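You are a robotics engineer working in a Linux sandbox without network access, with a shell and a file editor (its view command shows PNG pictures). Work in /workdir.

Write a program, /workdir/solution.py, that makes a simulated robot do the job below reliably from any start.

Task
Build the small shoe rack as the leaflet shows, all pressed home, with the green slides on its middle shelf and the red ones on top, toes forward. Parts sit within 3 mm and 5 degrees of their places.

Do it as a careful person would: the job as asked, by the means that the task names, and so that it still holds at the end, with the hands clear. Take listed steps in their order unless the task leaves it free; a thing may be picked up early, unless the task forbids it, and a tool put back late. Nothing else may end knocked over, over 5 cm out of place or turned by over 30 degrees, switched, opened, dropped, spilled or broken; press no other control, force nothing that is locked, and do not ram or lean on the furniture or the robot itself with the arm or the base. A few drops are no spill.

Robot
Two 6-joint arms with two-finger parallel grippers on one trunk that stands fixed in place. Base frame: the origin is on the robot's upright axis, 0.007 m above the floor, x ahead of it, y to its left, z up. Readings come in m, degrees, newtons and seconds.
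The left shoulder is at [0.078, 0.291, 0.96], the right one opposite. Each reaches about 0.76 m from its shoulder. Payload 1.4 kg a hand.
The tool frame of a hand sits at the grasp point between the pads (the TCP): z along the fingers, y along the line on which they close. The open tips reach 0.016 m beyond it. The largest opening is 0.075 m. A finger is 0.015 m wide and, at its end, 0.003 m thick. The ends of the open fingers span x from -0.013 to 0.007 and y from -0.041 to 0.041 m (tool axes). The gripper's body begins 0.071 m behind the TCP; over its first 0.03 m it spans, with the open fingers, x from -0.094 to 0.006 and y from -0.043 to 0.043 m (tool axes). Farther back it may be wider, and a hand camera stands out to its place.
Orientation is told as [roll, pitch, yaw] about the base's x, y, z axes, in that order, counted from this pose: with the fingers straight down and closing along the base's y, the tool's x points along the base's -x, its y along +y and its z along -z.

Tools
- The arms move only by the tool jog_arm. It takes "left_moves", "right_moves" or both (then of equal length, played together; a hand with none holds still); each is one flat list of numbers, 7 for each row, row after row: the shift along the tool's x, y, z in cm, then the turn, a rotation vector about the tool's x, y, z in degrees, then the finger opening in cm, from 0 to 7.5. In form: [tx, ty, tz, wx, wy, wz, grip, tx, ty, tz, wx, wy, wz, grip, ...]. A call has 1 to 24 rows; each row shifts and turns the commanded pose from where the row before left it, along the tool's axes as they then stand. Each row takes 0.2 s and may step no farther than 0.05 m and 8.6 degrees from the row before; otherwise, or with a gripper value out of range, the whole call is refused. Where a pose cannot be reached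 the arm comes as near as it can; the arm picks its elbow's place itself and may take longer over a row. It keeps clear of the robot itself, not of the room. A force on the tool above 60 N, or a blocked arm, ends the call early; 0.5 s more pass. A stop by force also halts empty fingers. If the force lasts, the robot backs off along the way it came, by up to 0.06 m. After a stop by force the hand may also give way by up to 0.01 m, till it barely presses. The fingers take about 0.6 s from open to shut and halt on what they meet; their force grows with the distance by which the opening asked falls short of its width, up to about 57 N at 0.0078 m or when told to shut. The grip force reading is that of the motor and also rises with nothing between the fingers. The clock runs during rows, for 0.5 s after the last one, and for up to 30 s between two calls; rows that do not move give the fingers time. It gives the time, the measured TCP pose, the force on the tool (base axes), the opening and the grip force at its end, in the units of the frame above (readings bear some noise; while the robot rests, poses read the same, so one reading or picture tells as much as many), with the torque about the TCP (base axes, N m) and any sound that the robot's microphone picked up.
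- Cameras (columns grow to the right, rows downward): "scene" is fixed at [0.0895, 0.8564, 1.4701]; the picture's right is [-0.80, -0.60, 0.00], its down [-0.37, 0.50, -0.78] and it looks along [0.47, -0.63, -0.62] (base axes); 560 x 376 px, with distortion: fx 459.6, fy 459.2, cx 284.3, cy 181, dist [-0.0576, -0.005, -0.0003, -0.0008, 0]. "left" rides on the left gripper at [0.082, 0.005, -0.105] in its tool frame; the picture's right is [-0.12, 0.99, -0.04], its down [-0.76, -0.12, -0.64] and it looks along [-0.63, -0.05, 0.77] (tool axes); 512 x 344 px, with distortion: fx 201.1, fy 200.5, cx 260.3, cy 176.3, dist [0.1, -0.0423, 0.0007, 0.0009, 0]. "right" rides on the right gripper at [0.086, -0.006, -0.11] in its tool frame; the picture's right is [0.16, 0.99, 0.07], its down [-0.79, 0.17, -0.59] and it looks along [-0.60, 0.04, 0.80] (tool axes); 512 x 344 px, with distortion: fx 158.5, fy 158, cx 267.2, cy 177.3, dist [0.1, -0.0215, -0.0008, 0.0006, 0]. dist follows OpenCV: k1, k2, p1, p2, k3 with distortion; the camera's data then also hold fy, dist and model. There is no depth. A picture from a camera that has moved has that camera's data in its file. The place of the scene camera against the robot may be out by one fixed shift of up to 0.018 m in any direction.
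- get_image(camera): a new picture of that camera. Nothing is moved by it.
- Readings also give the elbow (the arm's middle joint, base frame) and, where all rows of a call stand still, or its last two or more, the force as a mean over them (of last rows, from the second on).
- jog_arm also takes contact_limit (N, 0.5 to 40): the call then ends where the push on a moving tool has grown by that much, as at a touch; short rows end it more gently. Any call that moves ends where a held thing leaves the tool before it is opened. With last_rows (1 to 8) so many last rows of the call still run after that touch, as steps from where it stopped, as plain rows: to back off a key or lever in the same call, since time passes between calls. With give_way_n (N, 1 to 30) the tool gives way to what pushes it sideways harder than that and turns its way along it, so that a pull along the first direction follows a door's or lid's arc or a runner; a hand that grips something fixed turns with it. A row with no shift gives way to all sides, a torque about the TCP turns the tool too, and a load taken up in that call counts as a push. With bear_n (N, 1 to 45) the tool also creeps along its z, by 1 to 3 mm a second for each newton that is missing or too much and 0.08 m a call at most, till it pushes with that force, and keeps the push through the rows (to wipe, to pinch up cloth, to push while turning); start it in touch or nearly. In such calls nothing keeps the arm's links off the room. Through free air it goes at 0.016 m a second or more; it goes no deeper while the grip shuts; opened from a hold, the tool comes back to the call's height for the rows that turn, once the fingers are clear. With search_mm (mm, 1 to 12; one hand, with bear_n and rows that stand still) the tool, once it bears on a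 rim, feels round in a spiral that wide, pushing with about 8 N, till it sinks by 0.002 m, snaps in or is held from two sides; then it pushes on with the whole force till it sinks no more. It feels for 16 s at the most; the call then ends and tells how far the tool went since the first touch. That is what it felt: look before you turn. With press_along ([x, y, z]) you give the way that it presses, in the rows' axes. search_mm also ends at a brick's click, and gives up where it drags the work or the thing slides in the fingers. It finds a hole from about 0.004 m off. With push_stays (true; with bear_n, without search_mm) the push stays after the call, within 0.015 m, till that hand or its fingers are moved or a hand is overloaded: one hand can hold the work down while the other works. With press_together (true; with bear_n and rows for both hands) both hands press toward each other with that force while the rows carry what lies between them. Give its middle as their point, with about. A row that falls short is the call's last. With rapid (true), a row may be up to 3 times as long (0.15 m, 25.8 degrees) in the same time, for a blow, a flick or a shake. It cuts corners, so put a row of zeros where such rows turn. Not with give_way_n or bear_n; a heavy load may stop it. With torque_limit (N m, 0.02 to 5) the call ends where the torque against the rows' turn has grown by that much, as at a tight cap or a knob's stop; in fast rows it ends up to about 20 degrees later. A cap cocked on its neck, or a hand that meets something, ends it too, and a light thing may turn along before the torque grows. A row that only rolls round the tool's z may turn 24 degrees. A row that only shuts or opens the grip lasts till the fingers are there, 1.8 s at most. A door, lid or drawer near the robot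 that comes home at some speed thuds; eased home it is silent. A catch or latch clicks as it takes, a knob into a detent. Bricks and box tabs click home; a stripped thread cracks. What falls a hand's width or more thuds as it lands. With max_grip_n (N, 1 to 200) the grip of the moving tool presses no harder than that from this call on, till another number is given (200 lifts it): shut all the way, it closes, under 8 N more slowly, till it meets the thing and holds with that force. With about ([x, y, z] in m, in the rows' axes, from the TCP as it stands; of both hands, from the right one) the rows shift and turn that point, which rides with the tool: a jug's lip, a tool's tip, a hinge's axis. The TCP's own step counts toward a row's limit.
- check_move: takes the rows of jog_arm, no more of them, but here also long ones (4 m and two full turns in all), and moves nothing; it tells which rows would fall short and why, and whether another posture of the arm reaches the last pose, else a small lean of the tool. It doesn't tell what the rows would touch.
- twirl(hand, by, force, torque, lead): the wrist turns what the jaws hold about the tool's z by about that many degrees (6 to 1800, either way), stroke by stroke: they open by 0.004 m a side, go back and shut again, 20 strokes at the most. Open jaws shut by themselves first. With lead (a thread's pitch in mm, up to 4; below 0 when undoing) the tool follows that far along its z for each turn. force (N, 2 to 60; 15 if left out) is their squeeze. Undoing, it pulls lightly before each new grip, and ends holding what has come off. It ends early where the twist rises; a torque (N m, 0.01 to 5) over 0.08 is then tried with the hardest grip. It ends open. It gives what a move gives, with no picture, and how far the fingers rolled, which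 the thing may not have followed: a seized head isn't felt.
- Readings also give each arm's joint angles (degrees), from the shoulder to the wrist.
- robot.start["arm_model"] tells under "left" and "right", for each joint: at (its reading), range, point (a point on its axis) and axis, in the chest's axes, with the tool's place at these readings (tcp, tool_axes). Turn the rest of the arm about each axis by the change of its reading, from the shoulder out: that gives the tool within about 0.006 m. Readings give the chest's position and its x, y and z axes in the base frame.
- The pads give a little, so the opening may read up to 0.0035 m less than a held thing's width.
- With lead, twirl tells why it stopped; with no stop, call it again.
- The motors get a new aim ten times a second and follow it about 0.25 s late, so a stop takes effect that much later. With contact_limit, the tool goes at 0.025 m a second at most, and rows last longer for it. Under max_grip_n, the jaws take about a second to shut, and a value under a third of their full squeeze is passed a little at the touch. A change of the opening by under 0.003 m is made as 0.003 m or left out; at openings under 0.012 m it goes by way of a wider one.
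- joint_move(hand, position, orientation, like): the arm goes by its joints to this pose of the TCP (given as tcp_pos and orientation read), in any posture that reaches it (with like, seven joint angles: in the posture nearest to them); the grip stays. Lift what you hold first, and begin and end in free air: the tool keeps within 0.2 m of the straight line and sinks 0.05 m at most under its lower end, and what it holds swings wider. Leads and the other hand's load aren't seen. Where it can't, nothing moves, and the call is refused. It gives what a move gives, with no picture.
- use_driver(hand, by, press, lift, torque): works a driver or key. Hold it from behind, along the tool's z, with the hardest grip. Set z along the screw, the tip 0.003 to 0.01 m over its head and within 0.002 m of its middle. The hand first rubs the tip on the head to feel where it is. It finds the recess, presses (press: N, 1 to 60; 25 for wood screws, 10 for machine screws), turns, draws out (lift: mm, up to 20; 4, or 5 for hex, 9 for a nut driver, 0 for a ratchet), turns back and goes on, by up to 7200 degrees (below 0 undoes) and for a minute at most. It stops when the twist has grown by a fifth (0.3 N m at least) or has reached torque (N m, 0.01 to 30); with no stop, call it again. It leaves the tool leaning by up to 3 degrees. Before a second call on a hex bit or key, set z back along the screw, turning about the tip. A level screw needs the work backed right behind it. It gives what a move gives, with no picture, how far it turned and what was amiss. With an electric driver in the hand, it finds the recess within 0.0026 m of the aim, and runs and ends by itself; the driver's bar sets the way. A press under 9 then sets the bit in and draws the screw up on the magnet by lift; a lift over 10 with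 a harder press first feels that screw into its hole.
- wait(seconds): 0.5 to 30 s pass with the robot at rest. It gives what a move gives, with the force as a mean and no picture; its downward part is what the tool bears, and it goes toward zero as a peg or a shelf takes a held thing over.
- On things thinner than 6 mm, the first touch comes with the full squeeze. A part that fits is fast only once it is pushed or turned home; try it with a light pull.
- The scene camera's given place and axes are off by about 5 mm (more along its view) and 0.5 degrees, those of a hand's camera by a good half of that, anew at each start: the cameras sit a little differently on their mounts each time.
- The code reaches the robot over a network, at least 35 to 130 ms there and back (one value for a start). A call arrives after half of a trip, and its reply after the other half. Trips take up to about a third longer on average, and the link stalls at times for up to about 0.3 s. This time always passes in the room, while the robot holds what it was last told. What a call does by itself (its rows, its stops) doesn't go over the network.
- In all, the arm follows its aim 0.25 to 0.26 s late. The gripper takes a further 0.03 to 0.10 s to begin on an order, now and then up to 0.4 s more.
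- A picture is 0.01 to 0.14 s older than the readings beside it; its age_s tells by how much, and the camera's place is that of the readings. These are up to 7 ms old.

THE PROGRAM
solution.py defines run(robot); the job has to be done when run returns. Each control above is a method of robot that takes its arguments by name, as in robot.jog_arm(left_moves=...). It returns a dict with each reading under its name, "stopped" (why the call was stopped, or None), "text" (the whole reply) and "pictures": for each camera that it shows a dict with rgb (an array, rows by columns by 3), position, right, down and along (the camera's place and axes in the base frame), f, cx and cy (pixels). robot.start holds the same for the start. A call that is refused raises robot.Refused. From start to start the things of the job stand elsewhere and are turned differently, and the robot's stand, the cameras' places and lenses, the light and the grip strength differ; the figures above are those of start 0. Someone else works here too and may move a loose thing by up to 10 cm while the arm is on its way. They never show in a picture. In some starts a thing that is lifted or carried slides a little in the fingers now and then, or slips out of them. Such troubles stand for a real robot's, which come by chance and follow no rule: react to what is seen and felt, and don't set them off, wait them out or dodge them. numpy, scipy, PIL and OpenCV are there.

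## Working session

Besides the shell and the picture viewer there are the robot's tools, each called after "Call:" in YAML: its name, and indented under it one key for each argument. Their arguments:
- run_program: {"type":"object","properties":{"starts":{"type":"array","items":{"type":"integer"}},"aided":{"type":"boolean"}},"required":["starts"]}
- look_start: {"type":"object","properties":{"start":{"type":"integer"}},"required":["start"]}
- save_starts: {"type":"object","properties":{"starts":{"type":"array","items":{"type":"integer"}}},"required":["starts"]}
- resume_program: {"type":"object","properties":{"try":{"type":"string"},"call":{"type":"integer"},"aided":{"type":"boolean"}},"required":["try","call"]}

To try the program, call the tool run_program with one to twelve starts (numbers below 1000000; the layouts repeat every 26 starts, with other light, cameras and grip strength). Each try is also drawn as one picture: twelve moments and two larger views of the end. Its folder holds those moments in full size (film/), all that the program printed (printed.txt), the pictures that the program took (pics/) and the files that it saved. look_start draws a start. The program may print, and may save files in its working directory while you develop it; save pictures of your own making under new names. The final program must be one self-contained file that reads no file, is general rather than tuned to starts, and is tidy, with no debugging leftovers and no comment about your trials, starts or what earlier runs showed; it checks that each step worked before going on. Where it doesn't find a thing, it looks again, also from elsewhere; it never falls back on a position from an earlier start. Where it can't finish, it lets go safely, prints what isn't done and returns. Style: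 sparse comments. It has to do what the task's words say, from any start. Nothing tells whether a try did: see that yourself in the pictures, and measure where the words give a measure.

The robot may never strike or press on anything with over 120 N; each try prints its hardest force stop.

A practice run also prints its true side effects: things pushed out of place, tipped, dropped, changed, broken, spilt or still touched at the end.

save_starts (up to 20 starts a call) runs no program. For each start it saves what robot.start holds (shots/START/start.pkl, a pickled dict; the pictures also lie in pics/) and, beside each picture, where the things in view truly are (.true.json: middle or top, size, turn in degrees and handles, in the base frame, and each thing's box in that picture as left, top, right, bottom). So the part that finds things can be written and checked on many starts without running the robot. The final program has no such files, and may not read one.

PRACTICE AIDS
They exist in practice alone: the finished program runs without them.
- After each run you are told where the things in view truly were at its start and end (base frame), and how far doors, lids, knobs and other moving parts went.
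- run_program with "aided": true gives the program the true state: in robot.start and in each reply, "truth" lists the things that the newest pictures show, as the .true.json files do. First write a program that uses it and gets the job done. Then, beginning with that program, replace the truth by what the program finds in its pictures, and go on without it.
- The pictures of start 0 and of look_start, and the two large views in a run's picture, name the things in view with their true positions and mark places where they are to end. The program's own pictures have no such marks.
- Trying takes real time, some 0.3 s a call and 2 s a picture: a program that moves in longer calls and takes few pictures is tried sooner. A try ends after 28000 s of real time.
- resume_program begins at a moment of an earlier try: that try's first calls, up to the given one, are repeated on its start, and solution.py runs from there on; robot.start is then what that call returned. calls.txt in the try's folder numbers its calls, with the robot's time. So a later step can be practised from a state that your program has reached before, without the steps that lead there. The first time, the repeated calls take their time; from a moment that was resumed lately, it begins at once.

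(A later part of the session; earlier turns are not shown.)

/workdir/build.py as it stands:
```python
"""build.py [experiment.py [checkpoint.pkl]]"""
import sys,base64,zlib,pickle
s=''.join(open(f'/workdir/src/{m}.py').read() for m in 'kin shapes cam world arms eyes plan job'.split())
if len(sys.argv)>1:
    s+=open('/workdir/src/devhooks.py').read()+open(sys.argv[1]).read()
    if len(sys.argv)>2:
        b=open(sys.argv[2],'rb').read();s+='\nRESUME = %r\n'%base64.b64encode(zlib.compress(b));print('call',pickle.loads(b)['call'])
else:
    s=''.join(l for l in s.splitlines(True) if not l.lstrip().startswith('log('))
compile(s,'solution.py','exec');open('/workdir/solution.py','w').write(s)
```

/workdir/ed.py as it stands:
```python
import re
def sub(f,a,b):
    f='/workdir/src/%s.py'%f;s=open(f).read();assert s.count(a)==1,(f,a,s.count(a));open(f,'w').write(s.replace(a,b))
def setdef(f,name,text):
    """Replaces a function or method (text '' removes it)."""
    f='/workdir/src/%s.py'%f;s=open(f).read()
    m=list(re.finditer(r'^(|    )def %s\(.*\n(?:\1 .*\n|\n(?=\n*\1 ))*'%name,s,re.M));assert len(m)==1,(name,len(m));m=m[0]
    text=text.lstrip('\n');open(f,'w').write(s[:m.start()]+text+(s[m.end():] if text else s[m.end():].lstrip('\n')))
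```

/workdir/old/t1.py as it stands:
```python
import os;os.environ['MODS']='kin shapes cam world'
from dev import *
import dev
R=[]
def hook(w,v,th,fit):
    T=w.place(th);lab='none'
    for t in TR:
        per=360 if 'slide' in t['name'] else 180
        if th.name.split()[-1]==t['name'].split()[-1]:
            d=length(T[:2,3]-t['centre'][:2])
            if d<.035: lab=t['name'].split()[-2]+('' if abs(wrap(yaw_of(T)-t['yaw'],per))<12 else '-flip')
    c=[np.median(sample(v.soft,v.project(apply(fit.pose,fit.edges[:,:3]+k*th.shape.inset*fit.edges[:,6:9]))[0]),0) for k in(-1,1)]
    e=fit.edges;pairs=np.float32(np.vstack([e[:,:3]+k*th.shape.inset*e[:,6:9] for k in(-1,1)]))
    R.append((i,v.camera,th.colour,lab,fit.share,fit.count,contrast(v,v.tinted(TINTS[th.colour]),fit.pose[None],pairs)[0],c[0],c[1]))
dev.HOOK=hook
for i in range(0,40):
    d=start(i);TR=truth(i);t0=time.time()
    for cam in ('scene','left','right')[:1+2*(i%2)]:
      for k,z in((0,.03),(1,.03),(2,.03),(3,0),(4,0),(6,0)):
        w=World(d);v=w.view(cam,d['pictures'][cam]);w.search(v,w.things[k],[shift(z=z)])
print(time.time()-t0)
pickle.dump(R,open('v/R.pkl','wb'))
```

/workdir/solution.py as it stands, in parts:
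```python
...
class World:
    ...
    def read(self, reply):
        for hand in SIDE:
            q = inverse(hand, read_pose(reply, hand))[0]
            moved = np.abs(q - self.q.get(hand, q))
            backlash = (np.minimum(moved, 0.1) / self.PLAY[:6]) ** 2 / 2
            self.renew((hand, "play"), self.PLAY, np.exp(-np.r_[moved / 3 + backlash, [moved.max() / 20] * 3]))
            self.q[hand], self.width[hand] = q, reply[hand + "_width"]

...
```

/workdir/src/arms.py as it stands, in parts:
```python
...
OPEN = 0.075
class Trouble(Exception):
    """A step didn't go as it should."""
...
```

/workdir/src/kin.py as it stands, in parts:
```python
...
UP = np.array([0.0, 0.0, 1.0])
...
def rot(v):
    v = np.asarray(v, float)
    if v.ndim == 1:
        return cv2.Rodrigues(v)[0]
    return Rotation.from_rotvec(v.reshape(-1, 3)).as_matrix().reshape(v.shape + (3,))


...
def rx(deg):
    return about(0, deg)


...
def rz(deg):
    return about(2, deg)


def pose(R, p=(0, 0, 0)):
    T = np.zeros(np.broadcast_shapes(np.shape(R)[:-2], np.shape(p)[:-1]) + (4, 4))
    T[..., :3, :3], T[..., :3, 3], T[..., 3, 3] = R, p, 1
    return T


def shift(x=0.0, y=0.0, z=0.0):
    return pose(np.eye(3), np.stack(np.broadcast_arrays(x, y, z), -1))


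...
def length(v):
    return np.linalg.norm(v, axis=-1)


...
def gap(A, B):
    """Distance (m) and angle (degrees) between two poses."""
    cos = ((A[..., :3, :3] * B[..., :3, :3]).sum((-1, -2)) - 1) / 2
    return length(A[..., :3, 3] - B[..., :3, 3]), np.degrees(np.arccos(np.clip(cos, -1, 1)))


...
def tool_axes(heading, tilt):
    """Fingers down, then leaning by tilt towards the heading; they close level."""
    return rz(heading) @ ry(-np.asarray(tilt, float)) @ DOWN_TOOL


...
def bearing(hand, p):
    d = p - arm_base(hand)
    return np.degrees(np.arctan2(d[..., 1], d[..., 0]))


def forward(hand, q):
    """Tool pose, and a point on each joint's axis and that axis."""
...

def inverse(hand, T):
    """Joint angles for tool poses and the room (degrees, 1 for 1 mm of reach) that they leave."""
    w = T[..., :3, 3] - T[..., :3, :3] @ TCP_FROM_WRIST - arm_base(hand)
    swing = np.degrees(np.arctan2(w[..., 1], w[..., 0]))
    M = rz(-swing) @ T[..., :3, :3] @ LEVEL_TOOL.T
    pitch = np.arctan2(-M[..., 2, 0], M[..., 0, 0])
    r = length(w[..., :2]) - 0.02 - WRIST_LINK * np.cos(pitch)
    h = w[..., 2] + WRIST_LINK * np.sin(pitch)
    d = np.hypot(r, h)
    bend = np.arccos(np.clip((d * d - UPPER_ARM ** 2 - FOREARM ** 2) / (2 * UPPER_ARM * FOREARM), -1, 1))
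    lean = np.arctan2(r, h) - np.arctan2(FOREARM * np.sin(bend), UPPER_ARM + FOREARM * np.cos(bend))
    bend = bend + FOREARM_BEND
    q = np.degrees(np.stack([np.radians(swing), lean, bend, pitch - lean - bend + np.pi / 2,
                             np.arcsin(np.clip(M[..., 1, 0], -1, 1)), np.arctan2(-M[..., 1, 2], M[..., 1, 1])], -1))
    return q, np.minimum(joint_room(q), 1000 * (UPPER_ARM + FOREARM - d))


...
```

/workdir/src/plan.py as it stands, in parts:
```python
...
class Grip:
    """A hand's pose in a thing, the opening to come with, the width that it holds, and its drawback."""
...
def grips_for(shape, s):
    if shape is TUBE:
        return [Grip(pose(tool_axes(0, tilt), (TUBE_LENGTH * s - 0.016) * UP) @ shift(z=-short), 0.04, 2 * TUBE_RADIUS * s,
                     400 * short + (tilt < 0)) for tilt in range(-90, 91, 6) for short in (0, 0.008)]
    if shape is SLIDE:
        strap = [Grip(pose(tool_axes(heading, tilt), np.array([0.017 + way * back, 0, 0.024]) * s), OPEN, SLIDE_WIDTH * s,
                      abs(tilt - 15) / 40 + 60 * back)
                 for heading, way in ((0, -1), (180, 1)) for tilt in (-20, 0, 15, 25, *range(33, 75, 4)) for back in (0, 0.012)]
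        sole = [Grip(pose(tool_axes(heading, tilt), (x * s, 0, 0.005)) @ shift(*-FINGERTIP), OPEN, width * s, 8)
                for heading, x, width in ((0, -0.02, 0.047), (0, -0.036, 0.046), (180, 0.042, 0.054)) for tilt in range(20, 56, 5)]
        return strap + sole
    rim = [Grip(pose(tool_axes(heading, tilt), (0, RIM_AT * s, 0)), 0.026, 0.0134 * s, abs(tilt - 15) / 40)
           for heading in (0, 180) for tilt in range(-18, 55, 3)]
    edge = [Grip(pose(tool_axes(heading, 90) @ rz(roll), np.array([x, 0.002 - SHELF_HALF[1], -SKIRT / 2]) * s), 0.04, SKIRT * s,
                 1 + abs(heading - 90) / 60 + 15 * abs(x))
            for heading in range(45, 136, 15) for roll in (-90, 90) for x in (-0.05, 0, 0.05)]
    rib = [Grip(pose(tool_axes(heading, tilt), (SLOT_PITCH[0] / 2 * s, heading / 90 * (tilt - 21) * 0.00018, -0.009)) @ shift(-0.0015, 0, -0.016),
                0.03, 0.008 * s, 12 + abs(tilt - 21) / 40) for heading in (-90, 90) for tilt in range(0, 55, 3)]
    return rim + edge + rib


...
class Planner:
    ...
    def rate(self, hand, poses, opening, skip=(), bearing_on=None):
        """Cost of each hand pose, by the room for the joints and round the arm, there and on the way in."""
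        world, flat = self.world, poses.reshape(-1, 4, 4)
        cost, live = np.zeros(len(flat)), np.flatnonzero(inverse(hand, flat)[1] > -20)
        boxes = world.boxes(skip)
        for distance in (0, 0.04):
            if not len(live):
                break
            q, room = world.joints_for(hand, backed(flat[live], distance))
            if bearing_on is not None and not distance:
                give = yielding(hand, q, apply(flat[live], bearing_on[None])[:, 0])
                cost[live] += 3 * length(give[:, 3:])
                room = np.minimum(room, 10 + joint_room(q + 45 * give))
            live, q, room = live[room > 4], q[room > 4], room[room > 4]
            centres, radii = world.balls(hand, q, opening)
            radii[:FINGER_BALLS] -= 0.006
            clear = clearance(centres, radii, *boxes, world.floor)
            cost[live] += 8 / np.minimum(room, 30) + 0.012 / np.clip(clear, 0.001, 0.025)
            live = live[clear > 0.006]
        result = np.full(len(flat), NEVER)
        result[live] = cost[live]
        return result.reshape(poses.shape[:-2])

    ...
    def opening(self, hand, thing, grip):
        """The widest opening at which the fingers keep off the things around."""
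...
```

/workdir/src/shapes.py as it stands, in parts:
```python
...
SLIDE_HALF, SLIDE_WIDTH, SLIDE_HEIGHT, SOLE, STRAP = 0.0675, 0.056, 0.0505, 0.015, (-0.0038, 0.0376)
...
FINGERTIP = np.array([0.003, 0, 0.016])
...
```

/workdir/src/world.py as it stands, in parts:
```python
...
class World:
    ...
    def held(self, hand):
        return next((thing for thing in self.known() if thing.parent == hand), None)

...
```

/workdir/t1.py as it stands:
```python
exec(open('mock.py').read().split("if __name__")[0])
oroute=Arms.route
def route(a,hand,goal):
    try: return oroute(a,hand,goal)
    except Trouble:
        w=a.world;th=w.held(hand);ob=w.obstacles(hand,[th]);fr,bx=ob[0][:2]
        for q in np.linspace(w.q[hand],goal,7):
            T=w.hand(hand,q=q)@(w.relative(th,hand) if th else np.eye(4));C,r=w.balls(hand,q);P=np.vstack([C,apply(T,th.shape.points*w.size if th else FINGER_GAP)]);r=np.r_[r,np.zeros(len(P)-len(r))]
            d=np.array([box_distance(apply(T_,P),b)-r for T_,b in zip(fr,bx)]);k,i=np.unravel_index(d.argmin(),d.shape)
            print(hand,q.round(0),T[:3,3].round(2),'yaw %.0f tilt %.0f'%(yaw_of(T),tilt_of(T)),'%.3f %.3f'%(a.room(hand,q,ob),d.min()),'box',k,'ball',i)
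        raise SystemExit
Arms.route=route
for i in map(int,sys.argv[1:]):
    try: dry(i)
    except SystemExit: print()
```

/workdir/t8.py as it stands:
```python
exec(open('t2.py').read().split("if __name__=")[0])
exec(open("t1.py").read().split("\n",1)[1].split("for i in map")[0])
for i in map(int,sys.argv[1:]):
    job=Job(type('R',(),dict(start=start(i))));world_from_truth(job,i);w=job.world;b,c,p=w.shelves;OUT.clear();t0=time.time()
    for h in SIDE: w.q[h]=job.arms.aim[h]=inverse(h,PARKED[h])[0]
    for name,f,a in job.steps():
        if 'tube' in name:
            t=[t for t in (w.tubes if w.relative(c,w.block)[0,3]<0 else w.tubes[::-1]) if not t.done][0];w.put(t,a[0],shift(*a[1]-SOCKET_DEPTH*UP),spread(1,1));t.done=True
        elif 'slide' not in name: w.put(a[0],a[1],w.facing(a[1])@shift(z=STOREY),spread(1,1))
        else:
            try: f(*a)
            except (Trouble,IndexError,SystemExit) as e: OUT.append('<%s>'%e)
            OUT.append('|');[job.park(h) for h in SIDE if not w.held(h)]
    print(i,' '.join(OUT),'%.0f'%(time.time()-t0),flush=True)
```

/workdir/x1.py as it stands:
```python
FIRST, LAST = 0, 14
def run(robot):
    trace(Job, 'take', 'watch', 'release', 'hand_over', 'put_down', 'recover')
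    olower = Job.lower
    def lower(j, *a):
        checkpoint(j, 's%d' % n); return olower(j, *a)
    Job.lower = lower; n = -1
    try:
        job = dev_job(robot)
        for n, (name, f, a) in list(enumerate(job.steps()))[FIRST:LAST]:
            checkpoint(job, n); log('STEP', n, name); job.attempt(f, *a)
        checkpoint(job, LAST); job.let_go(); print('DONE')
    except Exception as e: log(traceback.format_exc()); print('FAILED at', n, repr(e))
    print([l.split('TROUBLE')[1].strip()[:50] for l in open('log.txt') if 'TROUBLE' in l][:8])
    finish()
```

```bash
cd /workdir && python - <<'E'
from ed import *
sub('plan','''        sole = [Grip(pose(tool_axes(heading, tilt), (x * s, 0, 0.005)) @ shift(*-FINGERTIP), OPEN, width * s, 8)
                for heading, x, width in ((0, -0.02, 0.047), (0, -0.036, 0.046), (180, 0.042, 0.054)) for tilt in range(20, 56, 5)]
        return strap + sole
''','''        aslant = [Grip(pose(rx(lean) @ tool_axes(heading, tilt), (x * s, 0, 0.029)), OPEN, SLIDE_WIDTH * s, 6 + abs(lean) / 3)
                  for heading, x in ((0, 0.011), (180, 0.023)) for tilt in (0, 15, 30, 38, 46) for lean in (-16, -8, 8, 16)]
        heel = [Grip(pose(tool_axes(0, tilt), (x * s, 0, 0.005)) @ shift(*-FINGERTIP), OPEN, 0.047 * s, 12)
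                for x in (-0.02, -0.036) for tilt in range(20, 50, 5)]
        return strap + aslant + heel
''')
setdef('arms','route','''
    def vias(self, hand, start, goal, scatter):
        """Postures strewn round the straight way, mostly above it."""
        rng, n = self.world.rng, int(400 * scatter)
        poses = forward(hand, start + rng.choice([0, 0, 0.3, 0.5, 0.7, 1, 1], (n, 1)) * (goal - start))[0]
        size = rng.uniform(0.1, scatter, (n, 1))
        poses[:, :3, 3] += size * rng.normal([-0.04, 0, 0.07], 0.06, (n, 3))
        outward = rz(bearing(hand, poses[:, :3, 3]))[..., 1] * rng.normal(-0.1, 0.2, (n, 1))
        poses[:, :3, :3] = rot(size * (outward + rng.normal(0, 0.3, (n, 1)) * UP)) @ poses[:, :3, :3]
        q, room = inverse(hand, poses)
        return q[room > 5]

    def route(self, hand, goal):
        """Corners of a path in joint angles that keeps clear of everything."""
        world, start = self.world, self.world.q[hand]
        obstacles = world.obstacles(hand, [world.held(hand)])
        width = max(world.width[hand], self.opening[hand])
        A, B = forward(hand, np.array([start, goal]))[0]
        ends = self.room(hand, np.array([start, goal]), obstacles, width) - 0.003

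        def shortfall(q):
            T = forward(hand, q)[0]
            needed = np.minimum(np.minimum(ends[0] + 0.25 * gap(T, A)[0], ends[1] + 0.25 * gap(T, B)[0]), 0.022)
            return needed - self.room(hand, q, obstacles, width)

        @functools.cache
        def blocked(a, b):
            return shortfall(np.linspace(a, b, 3 + int(np.abs(np.subtract(a, b)).max() / 2.5))).max()

        for scatter, allowed in ((1.6, 0), (4, 0), (4, 0.006), (1.6, 0.012), (4, 0.012)):
            vias = self.vias(hand, start, goal, scatter)
            nodes = np.vstack([start, goal, vias[shortfall(vias) < allowed][:int(60 * scatter)]])
            far = effort(nodes[:, None] - nodes) + 10 * (1 - np.eye(len(nodes)))
            nodes = [tuple(node) for node in nodes]
            for i, j in zip(*np.unravel_index(np.argsort(far[0][:, None] + far + far[1], None), far.shape)):
                if all(blocked(nodes[a], nodes[b]) <= allowed for a, b in ((0, i), (j, 1), (i, j))):
                    return [nodes[k] for k in dict.fromkeys([0, i, j, 1])]
        raise Trouble("no clear way for the arm")
''')
sub('kin','''def inverse(hand, T):''','''def effort(change):
    return length(change * [1, 1, 1, 0.6, 0.5, 0.3])


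def inverse(hand, T):''')
sub('plan','''            cost[live] += 8 / np.minimum(room, 30) + 0.012 / np.clip(clear, 0.001, 0.025)
''','''            cost[live] += 8 / np.minimum(room, 30) + 0.012 / np.clip(clear, 0.001, 0.025) + (q[:, 0] / 70) ** 4
''')
E
timeout 570 python t8.py 12 20 9 10 4 > /tmp/o1 & timeout 570 python t8.py 17 7 1 13 > /tmp/o2; wait; cat /tmp/o1 /tmp/o2; python build.py x1.py
```

```text
12 r14 r33 | r38 r25 | l14 r52 | l-20 r44 | 57
20 r36 | l14 r40 | l44 r53 | r46 | 33
9 r24 l32 | r-20 r33 | l14 l41 | l44 r56 | 49
10 l24 | r14 l48 | r14 l48 | l14 l37 | 46
4 l0 r48 | r24 l40 | l52 l72 | r14 l56 | 54
17 l14 | r14 l14 | l14 l37 | r24 l41 | 78
7 r14 r33 | l32 r32 | l14 r48 | r44 r41 | 38
1 l14 l41 | r24 r52 | l48 | r-20 r15 r14 l52 | 51
13 l14 l33 | l36 l41 | r14 l52 | r24 l61 | 61
```

Call:
run_program:
  starts: [16,11,0]
  aided: true

```text
start 16: the simulator could not run this start; take another

start 11: the simulator could not run this start; take another

start 0: the simulator could not run this start; take another
```

```bash
cd /workdir && ls && ls runs | tail -12 && wc -l src/*.py solution.py && python -c "import ast;ast.parse(open('solution.py').read());print('ok')" && cat x1.py && cat build.py
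```

```text
build.py
dev.py
ed.py
mock.py
mockall.sh
mv.py
off.py
old
pics
runs
sheet.py
shots
solution.py
src
start0
t1.py
t2.py
t3.py
t4.py
t5.py
t6.py
t7.py
t8.py
tr.py
v
x1.py
x2.py
019_start4
020_start0
021_start0
022_start16
023_start0
023_start11
023_start16
024_start0
025_start0
027_start0
027_start11
027_start16
   203 src/arms.py
   167 src/cam.py
    96 src/devhooks.py
   183 src/eyes.py
   290 src/job.py
   197 src/kin.py
   226 src/plan.py
   183 src/shapes.py
   412 src/world.py
  1972 solution.py
  3929 total
ok
FIRST, LAST = 0, 14
def run(robot):
    trace(Job, 'take', 'watch', 'release', 'hand_over', 'put_down', 'recover')
    olower = Job.lower
    def lower(j, *a):
        checkpoint(j, 's%d' % n); return olower(j, *a)
    Job.lower = lower; n = -1
    try:
        job = dev_job(robot)
        for n, (name, f, a) in list(enumerate(job.steps()))[FIRST:LAST]:
            checkpoint(job, n); log('STEP', n, name); job.attempt(f, *a)
        checkpoint(job, LAST); job.let_go(); print('DONE')
    except Exception as e: log(traceback.format_exc()); print('FAILED at', n, repr(e))
    print([l.split('TROUBLE')[1].strip()[:50] for l in open('log.txt') if 'TROUBLE' in l][:8])
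    finish()
"""build.py [experiment.py [checkpoint.pkl]]"""
import sys,base64,zlib,pickle
s=''.join(open(f'/workdir/src/{m}.py').read() for m in 'kin shapes cam world arms eyes plan job'.split())
if len(sys.argv)>1:
    s+=open('/workdir/src/devhooks.py').read()+open(sys.argv[1]).read()
    if len(sys.argv)>2:
        b=open(sys.argv[2],'rb').read();s+='\nRESUME = %r\n'%base64.b64encode(zlib.compress(b));print('call',pickle.loads(b)['call'])
else:
    s=''.join(l for l in s.splitlines(True) if not l.lstrip().startswith('log('))
compile(s,'solution.py','exec');open('/workdir/solution.py','w').write(s)
```

```bash
cd /workdir && cat src/job.py
```

```text
# ---------------------------------------------------------------- the job

PARKED = {"left": pose(tool_axes(40, 28), (0.22, 0.43, 1.05)), "right": pose(tool_axes(0, 28), (0.26, -0.31, 1.05))}
RAISED = {hand: pose(tool_axes(5 * side, 72), (0.3, 0.32 * side, 1.28)) for hand, side in SIDE.items()}


class Job:
    def __init__(self, robot):
        self.world = World(robot.start)
        self.arms = Arms(robot, self.world)
        self.eyes = Eyes(robot, self.world, self.arms)
        self.planner = Planner(self.world)

    def park(self, hand):
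        carried = self.world.held(OTHER[hand])
        goal = (RAISED if carried and carried.shape is SHELF else PARKED)[hand]
        if gap(self.world.hand(hand), goal)[0] > 0.03:
            self.arms.opening[hand] = OPEN
            self.arms.travel(hand, goal)

    def watch(self, hand, things, spots):
        vantage = self.eyes.vantage(hand, things, spots)
        if vantage is not None:
            self.arms.opening[hand] = OPEN
            self.arms.travel(hand, vantage)

    def take(self, hand, thing, grip):
        """Closes the hand on a thing."""
        world, arms = self.world, self.arms
        company = [tube for tube in world.tubes if tube.parent is thing.parent is world.block] or [thing]
        cameras = [hand] + [other for other in SIDE if other == thing.parent] + ["scene"]
        planned = world.place(thing) @ grip.T

        def goal():
            return world.place(thing) @ grip.T

        arms.opening[hand] = grip.opening
        arms.travel(hand, arms.standoff(hand, planned, 0.05))
        for distance, stride in ((0.035, 0.015), (0, 0.008)):
            self.eyes.confirm(cameras, company)
            if gap(planned, goal())[0] > 0.02:
                raise Trouble(f"the {thing.name} has moved")
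            arms.opening[hand] = self.planner.opening(hand, thing, grip)
            arms.glide(hand, backed(goal(), distance), stride)
        self.eyes.look(cameras, company)
        log("grip miss", pd(inv(goal()) @ world.hand(hand)))
        if gap(goal(), world.hand(hand))[0] > 0.002:
            arms.glide(hand, goal(), 0.004)
        arms.grip(hand, 0, 25 if thing.shape is SLIDE else 200)
        log("width", world.width[hand], grip.width)
        if not 0.75 * grip.width - 0.002 < world.width[hand] < 1.1 * grip.width + 0.002:
            raise Trouble(f"the fingers missed the {thing.name}")
        if thing.shape is SLIDE:
            thing.squash = min(world.width[hand] / grip.width, 1)
        world.attach(thing, hand)
        world.loosen(thing, spread([0.5, 2, 0.5], [2, 0.5, 2]), world.hand(hand))
        world.assume(lambda X: untwist(world.relative(thing, hand, X) @ grip.T)[:, 1::2], spread(0.4, 0.7)[1::2])

    def fetch(self, hand, thing, grip):
        self.park(OTHER[hand])
        self.take(hand, thing, grip)
        self.arms.back_off(hand, 0.04, UP)

    def carrying(self, hand, place):
        """The hand's pose at which what it holds has this place."""
        return place @ inv(self.world.relative(self.world.held(hand), hand))

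    def carry(self, hand, place, height):
        """Takes what the hand holds to some height over a place; ends early, telling False, if it slides in the fingers."""
        world, thing = self.world, self.world.held(hand)
        held = world.relative(thing, hand)

        def steady():
            self.eyes.look([hand, "scene"] if thing.shape is SHELF else [hand], [thing])
            log("slip", pd(world.relative(thing, hand) @ inv(held)))
            far, turn = gap(inv(held), inv(world.relative(thing, hand)))
            return far < 0.008 and turn < 5

        return self.arms.travel(hand, self.arms.standoff(hand, self.carrying(hand, place), height, UP), steady)

    def release(self, hand, parent=None):
        world, thing = self.world, self.world.held(hand)
        if thing:
            world.attach(thing, parent)
            world.loosen(thing, spread(1.5, 1.5))
        self.arms.grip(hand, min(world.width[hand] + 0.015, OPEN))
        self.arms.back_off(hand, 0.04)

    def hand_over(self, giver, goal):
        thing = self.world.held(giver)
        place, grip = self.planner.meeting(giver, goal)
        if self.carry(giver, place, 0):
            self.take(OTHER[giver], thing, grip)
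            self.release(giver)

    def put_down(self, hand, goal=None):
        place = self.planner.station(hand, goal)
        if self.carry(hand, place, 0.03):
            self.arms.glide(hand, self.carrying(hand, place), 0.01)
            self.release(hand)

    def bring(self, things, parent, T):
        """Brings one of the things over pose T in the parent; tells the hand and the pose for the way round it is held."""
        world, planner = self.world, self.planner
        for _ in range(12):
            goal = world.within(parent, T)
            hand = next((hand for hand in SIDE if world.held(hand)), None)
            if hand is None:
                self.fetch(*planner.pick(things, goal))
                continue
            things = [world.held(hand)]
            self.park(OTHER[hand])
            way = planner.delivery(hand, goal)
            if way is None:
                (self.hand_over if things[0].shape is SHELF else self.put_down)(hand, goal)
            elif self.carry(hand, world.within(parent, T @ way), 0.035):
                return hand, T @ way
        raise Trouble(f"no grip suits the {things[0].name}")

    def lower(self, hand, parent, T, spots, depth, play):
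        """Sets what the hand holds down at pose T, where its spots go in by depth if they are no farther off than play."""
        world, arms, thing = self.world, self.arms, self.world.held(hand)
        depth, spots = depth * world.size, spots * world.size

        def goal(height):
            return self.carrying(hand, shift(z=depth + height) @ world.within(parent, T))

        def look():
            self.eyes.look([hand, OTHER[hand]], [parent, thing])
            miss = apply(world.place(thing), spots) - apply(world.within(parent, T), spots)
            log("seen", *mm(miss - depth * UP), arms.force[hand])
            return length(miss[:, :2]).max(), miss[:, 2] - depth

        self.watch(OTHER[hand], [parent, thing], apply(world.within(parent, T), spots) + (depth + 0.01) * UP)
        attempts = itertools.count()
        for _ in range(4):
            world.stir(thing, 2, 2.5)
            self.eyes.confirm([OTHER[hand], hand, "scene"], [parent, thing])
            arms.glide(hand, goal(0.014))
            for n in range(6):
                allowed = play + 0.00007 * next(attempts)
                arms.approach(hand, goal(0.003 if n else 0.006), 0.008 * UP, n > 0)
                (aside, heights), free = look(), arms.force[hand][2]
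                for _ in range(4):
                    if aside > allowed and heights.max() > -0.002 or arms.force[hand][2] > free + 7:
                        break
                    log("sink")
                    arms.sink(hand, heights.mean() + 0.001 + depth * (0.33 if heights.max() > -0.002 else 0.8))
                    aside, heights = look()
                    if heights.max() < -depth / 2 if depth else heights.mean() < 0.001 and aside < allowed + 0.0004:
                        return
                    if not depth and heights.mean() < 0.001:
                        break
                if arms.force[hand][2] > free + 7:
                    break
            arms.glide(hand, shift(z=0.02 - heights.min()) @ world.hand(hand), 0.008)
        raise Trouble(f"the {thing.name} didn't get to its place")

    def push(self, thing, spots):
        """Presses a part home with the shut fingers, a hand on each spot."""
        world, arms = self.world, self.arms
        pushes = self.planner.pushes(thing, apply(world.place(thing), spots * world.size))
        for hand in SIDE:
            self.park(hand)
        for hand, T, _ in pushes:
            log("push", hand, 180 - tilt_of(T), _)
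            arms.opening[hand] = 0
            arms.travel(hand, arms.standoff(hand, world.place(thing) @ T, 0.03, UP))
            self.eyes.confirm([hand, "scene"], [thing])
            arms.glide(hand, shift(z=0.014) @ world.place(thing) @ T)
            for again in (False, True, True):
                over = shift(z=0.005) @ world.place(thing) @ T
                if not again or gap(over, world.hand(hand))[0] > 0.002:
                    arms.approach(hand, over, 0.008 * UP, again)
                    self.eyes.look([hand], [thing])
            log("push miss", pd(inv(shift(z=0.005) @ world.place(thing) @ T) @ world.hand(hand)))
            arms.sink(hand, (world.hand(hand) - world.place(thing) @ T)[2, 3])
        arms.press({hand: apply(world.hand(hand), contact) for hand, _, contact in pushes}, 19 if len(spots) > 1 else 24)
        world.stir(thing.root(), 1.5, 0.5)
        for hand, _, _ in pushes:
            arms.back_off(hand, 0.03, UP)

    def fit(self, things, parent, home, spots, tops):
        """Puts one of the things at pose home, where it enters at its spots, and presses on its tops till it snaps in."""
        world, arms = self.world, self.arms
        thing = next((thing for thing in things if thing.parent is parent), None)
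        if thing is None:
            hand, T = self.bring(things, parent, home)
            thing = world.held(hand)
            self.lower(hand, parent, T, apply(inv(T) @ home, spots), SOCKET_DEPTH, 0.0008)
            if thing.shape is TUBE:
                arms.press({hand: world.hand(hand)[:3, 3]}, 19)
                world.stir(parent.root(), 1.5, 0.5)
            world.put(thing, parent, home, spread([0.3, 0.3, 1.5], 0.3 if arms.snaps else 1))
            self.release(hand)
        if not arms.snaps:
            self.push(thing, tops)
        if not arms.snaps:
            raise Trouble(f"the {thing.name} didn't snap in")
        world.put(thing, parent, home, spread(0.3, 0.15))
        thing.done = True

    def set_tube(self, shelf, corner):
        tubes = [tube for tube in self.world.tubes if not tube.done]
        if self.world.relative(self.world.shelves[1], self.world.block)[0, 3] > 0:
            tubes.reverse()  # the block is emptied from the side where the next shelf lies
        self.fit(tubes, shelf, shift(*corner - SOCKET_DEPTH * UP), 0 * UP[None], TUBE_LENGTH * UP[None])

    def set_shelf(self, shelf, below):
        self.fit([shelf], below, self.world.facing(below) @ shift(z=STOREY), CORNERS - SHELF_HEIGHT * UP, HUBS)

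    def set_slide(self, colour, shelf, side):
        world = self.world
        slides = [slide for slide in world.slides if slide.colour == colour and not slide.done]
        home = world.facing(shelf) @ pose(rz(-90), (side * SLIDE_AT, 0, 0))
        hand = self.bring([slide for slide in slides if slide.parent is shelf] or slides, shelf, home)[0]
        slide = world.held(hand)
        self.lower(hand, shelf, home, np.array([[-0.03, 0, 0], [0.03, 0, 0]]), 0, 0.0011)
        self.release(hand, shelf)
        world.assume(lambda X: untwist(inv(home) @ world.relative(slide, shelf, X))[:, 2:5], spread(0.4, 0.5)[2:5])
        self.eyes.confirm([hand, OTHER[hand], "scene"], [shelf, slide])
        off = untwist(inv(home) @ world.relative(slide, shelf))
        log("slide off", pd(twist(off)))
        if length(off[:2]) > 0.002 or length(off[3:]) > np.radians(3.5):
            raise Trouble(f"the {slide.name} lies off its place")
        slide.done = True

    def steps(self):
        world = self.world
        blue, cream, pink = world.shelves

        def reach(spot):
            return min(length(apply(world.place(blue) @ world.facing(blue), spot) - arm_base(hand)) for hand in SIDE)

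        for below, above, colour in ((blue, cream, "green"), (cream, pink, "red")):
            for corner in sorted(CORNERS, key=lambda corner: -apply(world.place(blue), corner)[0]):
                yield f"a tube on the {below.name}", self.set_tube, (below, corner)
            yield f"the {above.name}", self.set_shelf, (above, below)
            for side in sorted((1, -1), key=lambda side: -reach([side * SLIDE_AT, 0, 0])):
                yield f"a {colour} slide", self.set_slide, (colour, above, side)

    def recover(self):
        """Frees the hands and finds out how things stand."""
        world, arms = self.world, self.arms
        for hand in SIDE:
            thing = world.held(hand)
            if thing and world.width[hand] < 0.003:
                thing.parent = thing.T = None
            with contextlib.suppress(Trouble):
                if world.held(hand) or arms.opening[hand]:
                    arms.back_off(hand, 0, UP if thing else None)
                else:
                    self.release(hand)
        self.eyes.review()

    def attempt(self, step, *arguments):
        self.arms.snaps = 0
        for _ in range(7):
            try:
                return step(*arguments)
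            except Trouble:
                log("TROUBLE", sys.exc_info()[1])
                self.recover()
        step(*arguments)

    def let_go(self):
        for hand in SIDE:
            for _ in range(3):
                with contextlib.suppress(Trouble):
                    if self.world.held(hand):
                        self.put_down(hand)
            with contextlib.suppress(Trouble):
                if not self.world.held(hand):
                    self.park(hand)


def run(robot):
    job, left = Job(robot), ["the whole rack"]
    try:
        job.eyes.survey()
        steps = list(job.steps())
        for n, (_, step, arguments) in enumerate(steps):
            left = [name for name, _, _ in steps[n:]]
            job.attempt(step, *arguments)
    except Trouble as trouble:
        print(f"Stopped because {trouble}. Not done: {', '.join(left)}.")
    finally:
        job.let_go()
```

Call:
run_program:
  starts: [42,37]
  aided: true

```text
start 42: the program ran to its end; ended at 743 s after 592 calls; force stops 0; side effects: none; picture: runs/029_start42/film.png
truly, at the start (base frame, m): small blue shelf middle [0.502, -0.034, 0.773], turned -99.0 degrees; small green slide middle [0.371, 0.358, 0.783], turned -164.0 degrees; small green slide middle [0.377, -0.418, 0.783], turned -160.0 degrees; small red slide middle [0.514, 0.371, 0.783], turned -170.0 degrees; small red slide middle [0.513, -0.41, 0.783], turned -175.0 degrees; small cream shelf middle [0.454, 0.208, 0.773], turned 177.0 degrees; small pink shelf middle [0.442, -0.291, 0.773], turned -177.0 degrees; short tube middle [0.338, -0.153, 0.824], turned 118.0 degrees; short tube middle [0.293, -0.147, 0.824], turned 150.0 degrees; short tube middle [0.347, -0.088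, 0.824], turned 60.0 degrees; short tube middle [0.303, -0.082, 0.824], turned 57.0 degrees; short tube middle [0.356, -0.023, 0.824], turned 167.0 degrees; short tube middle [0.312, -0.016, 0.824], turned -151.0 degrees; short tube middle [0.366, 0.042, 0.824], turned -37.0 degrees; short tube middle [0.321, 0.049, 0.824], turned 80.0 degrees; tube block middle [0.33, -0.052, 0.771], turned 82.0 degrees
truly, at the end (base frame, m): small blue shelf middle [0.501, -0.035, 0.773], turned -102.0 degrees; small green slide middle [0.513, 0.016, 0.933], turned 167.0 degrees; small green slide middle [0.49, -0.087, 0.933], turned 169.0 degrees; small red slide middle [0.514, 0.371, 0.783], turned -170.0 degrees; small red slide middle [0.513, -0.41, 0.783], turned -175.0 degrees; small cream shelf middle [0.501, -0.035, 0.896], turned -102.0 degrees; small pink shelf middle [0.442, -0.291, 0.773], turned -177.0 degrees; short tube middle [0.532, -0.174, 0.958], turned 111.0 degrees; short tube middle [0.47, 0.104, 0.958], turned -140.0 degrees; short tube middle [0.417, -0.149, 0.958], turned -17.0 degrees; short tube middle [0.417, -0.149, 0.836], turned 24.0 degrees; short tube middle [0.47, 0.104, 0.836], turned 163.0 degrees; short tube middle [0.625, -0.146, 0.762], turned 110.0 degrees; short tube middle [0.585, 0.08, 0.836], turned 19.0 degrees; short tube middle [0.532, -0.174, 0.836], turned 4.0 degrees; tube block middle [0.331, -0.052, 0.771], turned 82.0 degrees
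FAILED at 10 Trouble('no hand can take the tube')
["the tube isn't seen where it should be", 'no hand can take the tube', 'no hand can take the tube', 'no hand can take the tube', 'no hand can take the tube', 'no hand can take the tube', 'no hand can take the tube', 'no hand can take the tube']
t 742 cpu 103 calls 592

start 37: the program ran to its end; ended at 945 s after 793 calls; force stops 0; side effects: kr tube1 was dropped, not set down; picture: runs/029_start37/film.png
truly, at the start (base frame, m): small blue shelf middle [0.473, 0.004, 0.766], turned -92.0 degrees; small green slide middle [0.37, 0.43, 0.776], turned -173.0 degrees; small green slide middle [0.514, 0.412, 0.776], turned 6.0 degrees; small red slide middle [0.286, -0.363, 0.776], turned -8.0 degrees; small red slide middle [0.52, -0.381, 0.776], turned 3.0 degrees; small cream shelf middle [0.429, 0.285, 0.766], turned 175.0 degrees; small pink shelf middle [0.378, -0.234, 0.766], turned 180.0 degrees; short tube middle [0.298, -0.066, 0.82], turned -98.0 degrees; short tube middle [0.252, -0.054, 0.82], turned 123.0 degrees; short tube middle [0.315, 0.001, 0.82], turned 134.0 degrees; short tube middle [0.269, 0.013, 0.82], turned -48.0 degrees; short tube middle [0.332, 0.068, 0.82], turned 84.0 degrees; short tube middle [0.286, 0.08, 0.82], turned 126.0 degrees; short tube middle [0.349, 0.135, 0.82], turned -159.0 degrees; short tube middle [0.303, 0.147, 0.82], turned 28.0 degrees; tube block middle [0.301, 0.04, 0.764], turned 76.0 degrees
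truly, at the end (base frame, m): small blue shelf middle [0.473, -0.001, 0.766], turned -93.0 degrees; small green slide middle [0.477, 0.053, 0.934], turned 177.0 degrees; small green slide middle [0.472, -0.056, 0.934], turned 177.0 degrees; small red slide middle [0.286, -0.363, 0.776], turned -8.0 degrees; small red slide middle [0.521, -0.381, 0.776], turned 3.0 degrees; small cream shelf middle [0.473, -0.001, 0.895], turned 87.0 degrees; small pink shelf middle [0.378, -0.234, 0.766], turned 180.0 degrees; short tube middle [0.529, -0.14, 0.96], turned -161.0 degrees; short tube middle [0.649, 0.1, 0.747], turned 44.0 degrees; short tube middle [0.405, -0.134, 0.96], turned 86.0 degrees; short tube middle [0.405, -0.134, 0.832], turned -82.0 degrees; short tube middle [0.417, 0.138, 0.832], turned 154.0 degrees; short tube middle [0.417, 0.138, 0.96], turned -132.0 degrees; short tube middle [0.529, -0.14, 0.832], turned -177.0 degrees; short tube middle [0.541, 0.132, 0.832], turned 116.0 degrees; tube block middle [0.304, 0.04, 0.764], turned 75.0 degrees
FAILED at 10 Trouble('no hand can take the tube')
["the green slide isn't seen where it should be", 'the green slide lies off its place', "the tube didn't get to its place", "the tube isn't seen where it should be", 'no hand can take the tube', 'no hand can take the tube', 'no hand can take the tube', 'no hand can take the tube']
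t 944 cpu 128 calls 793
```

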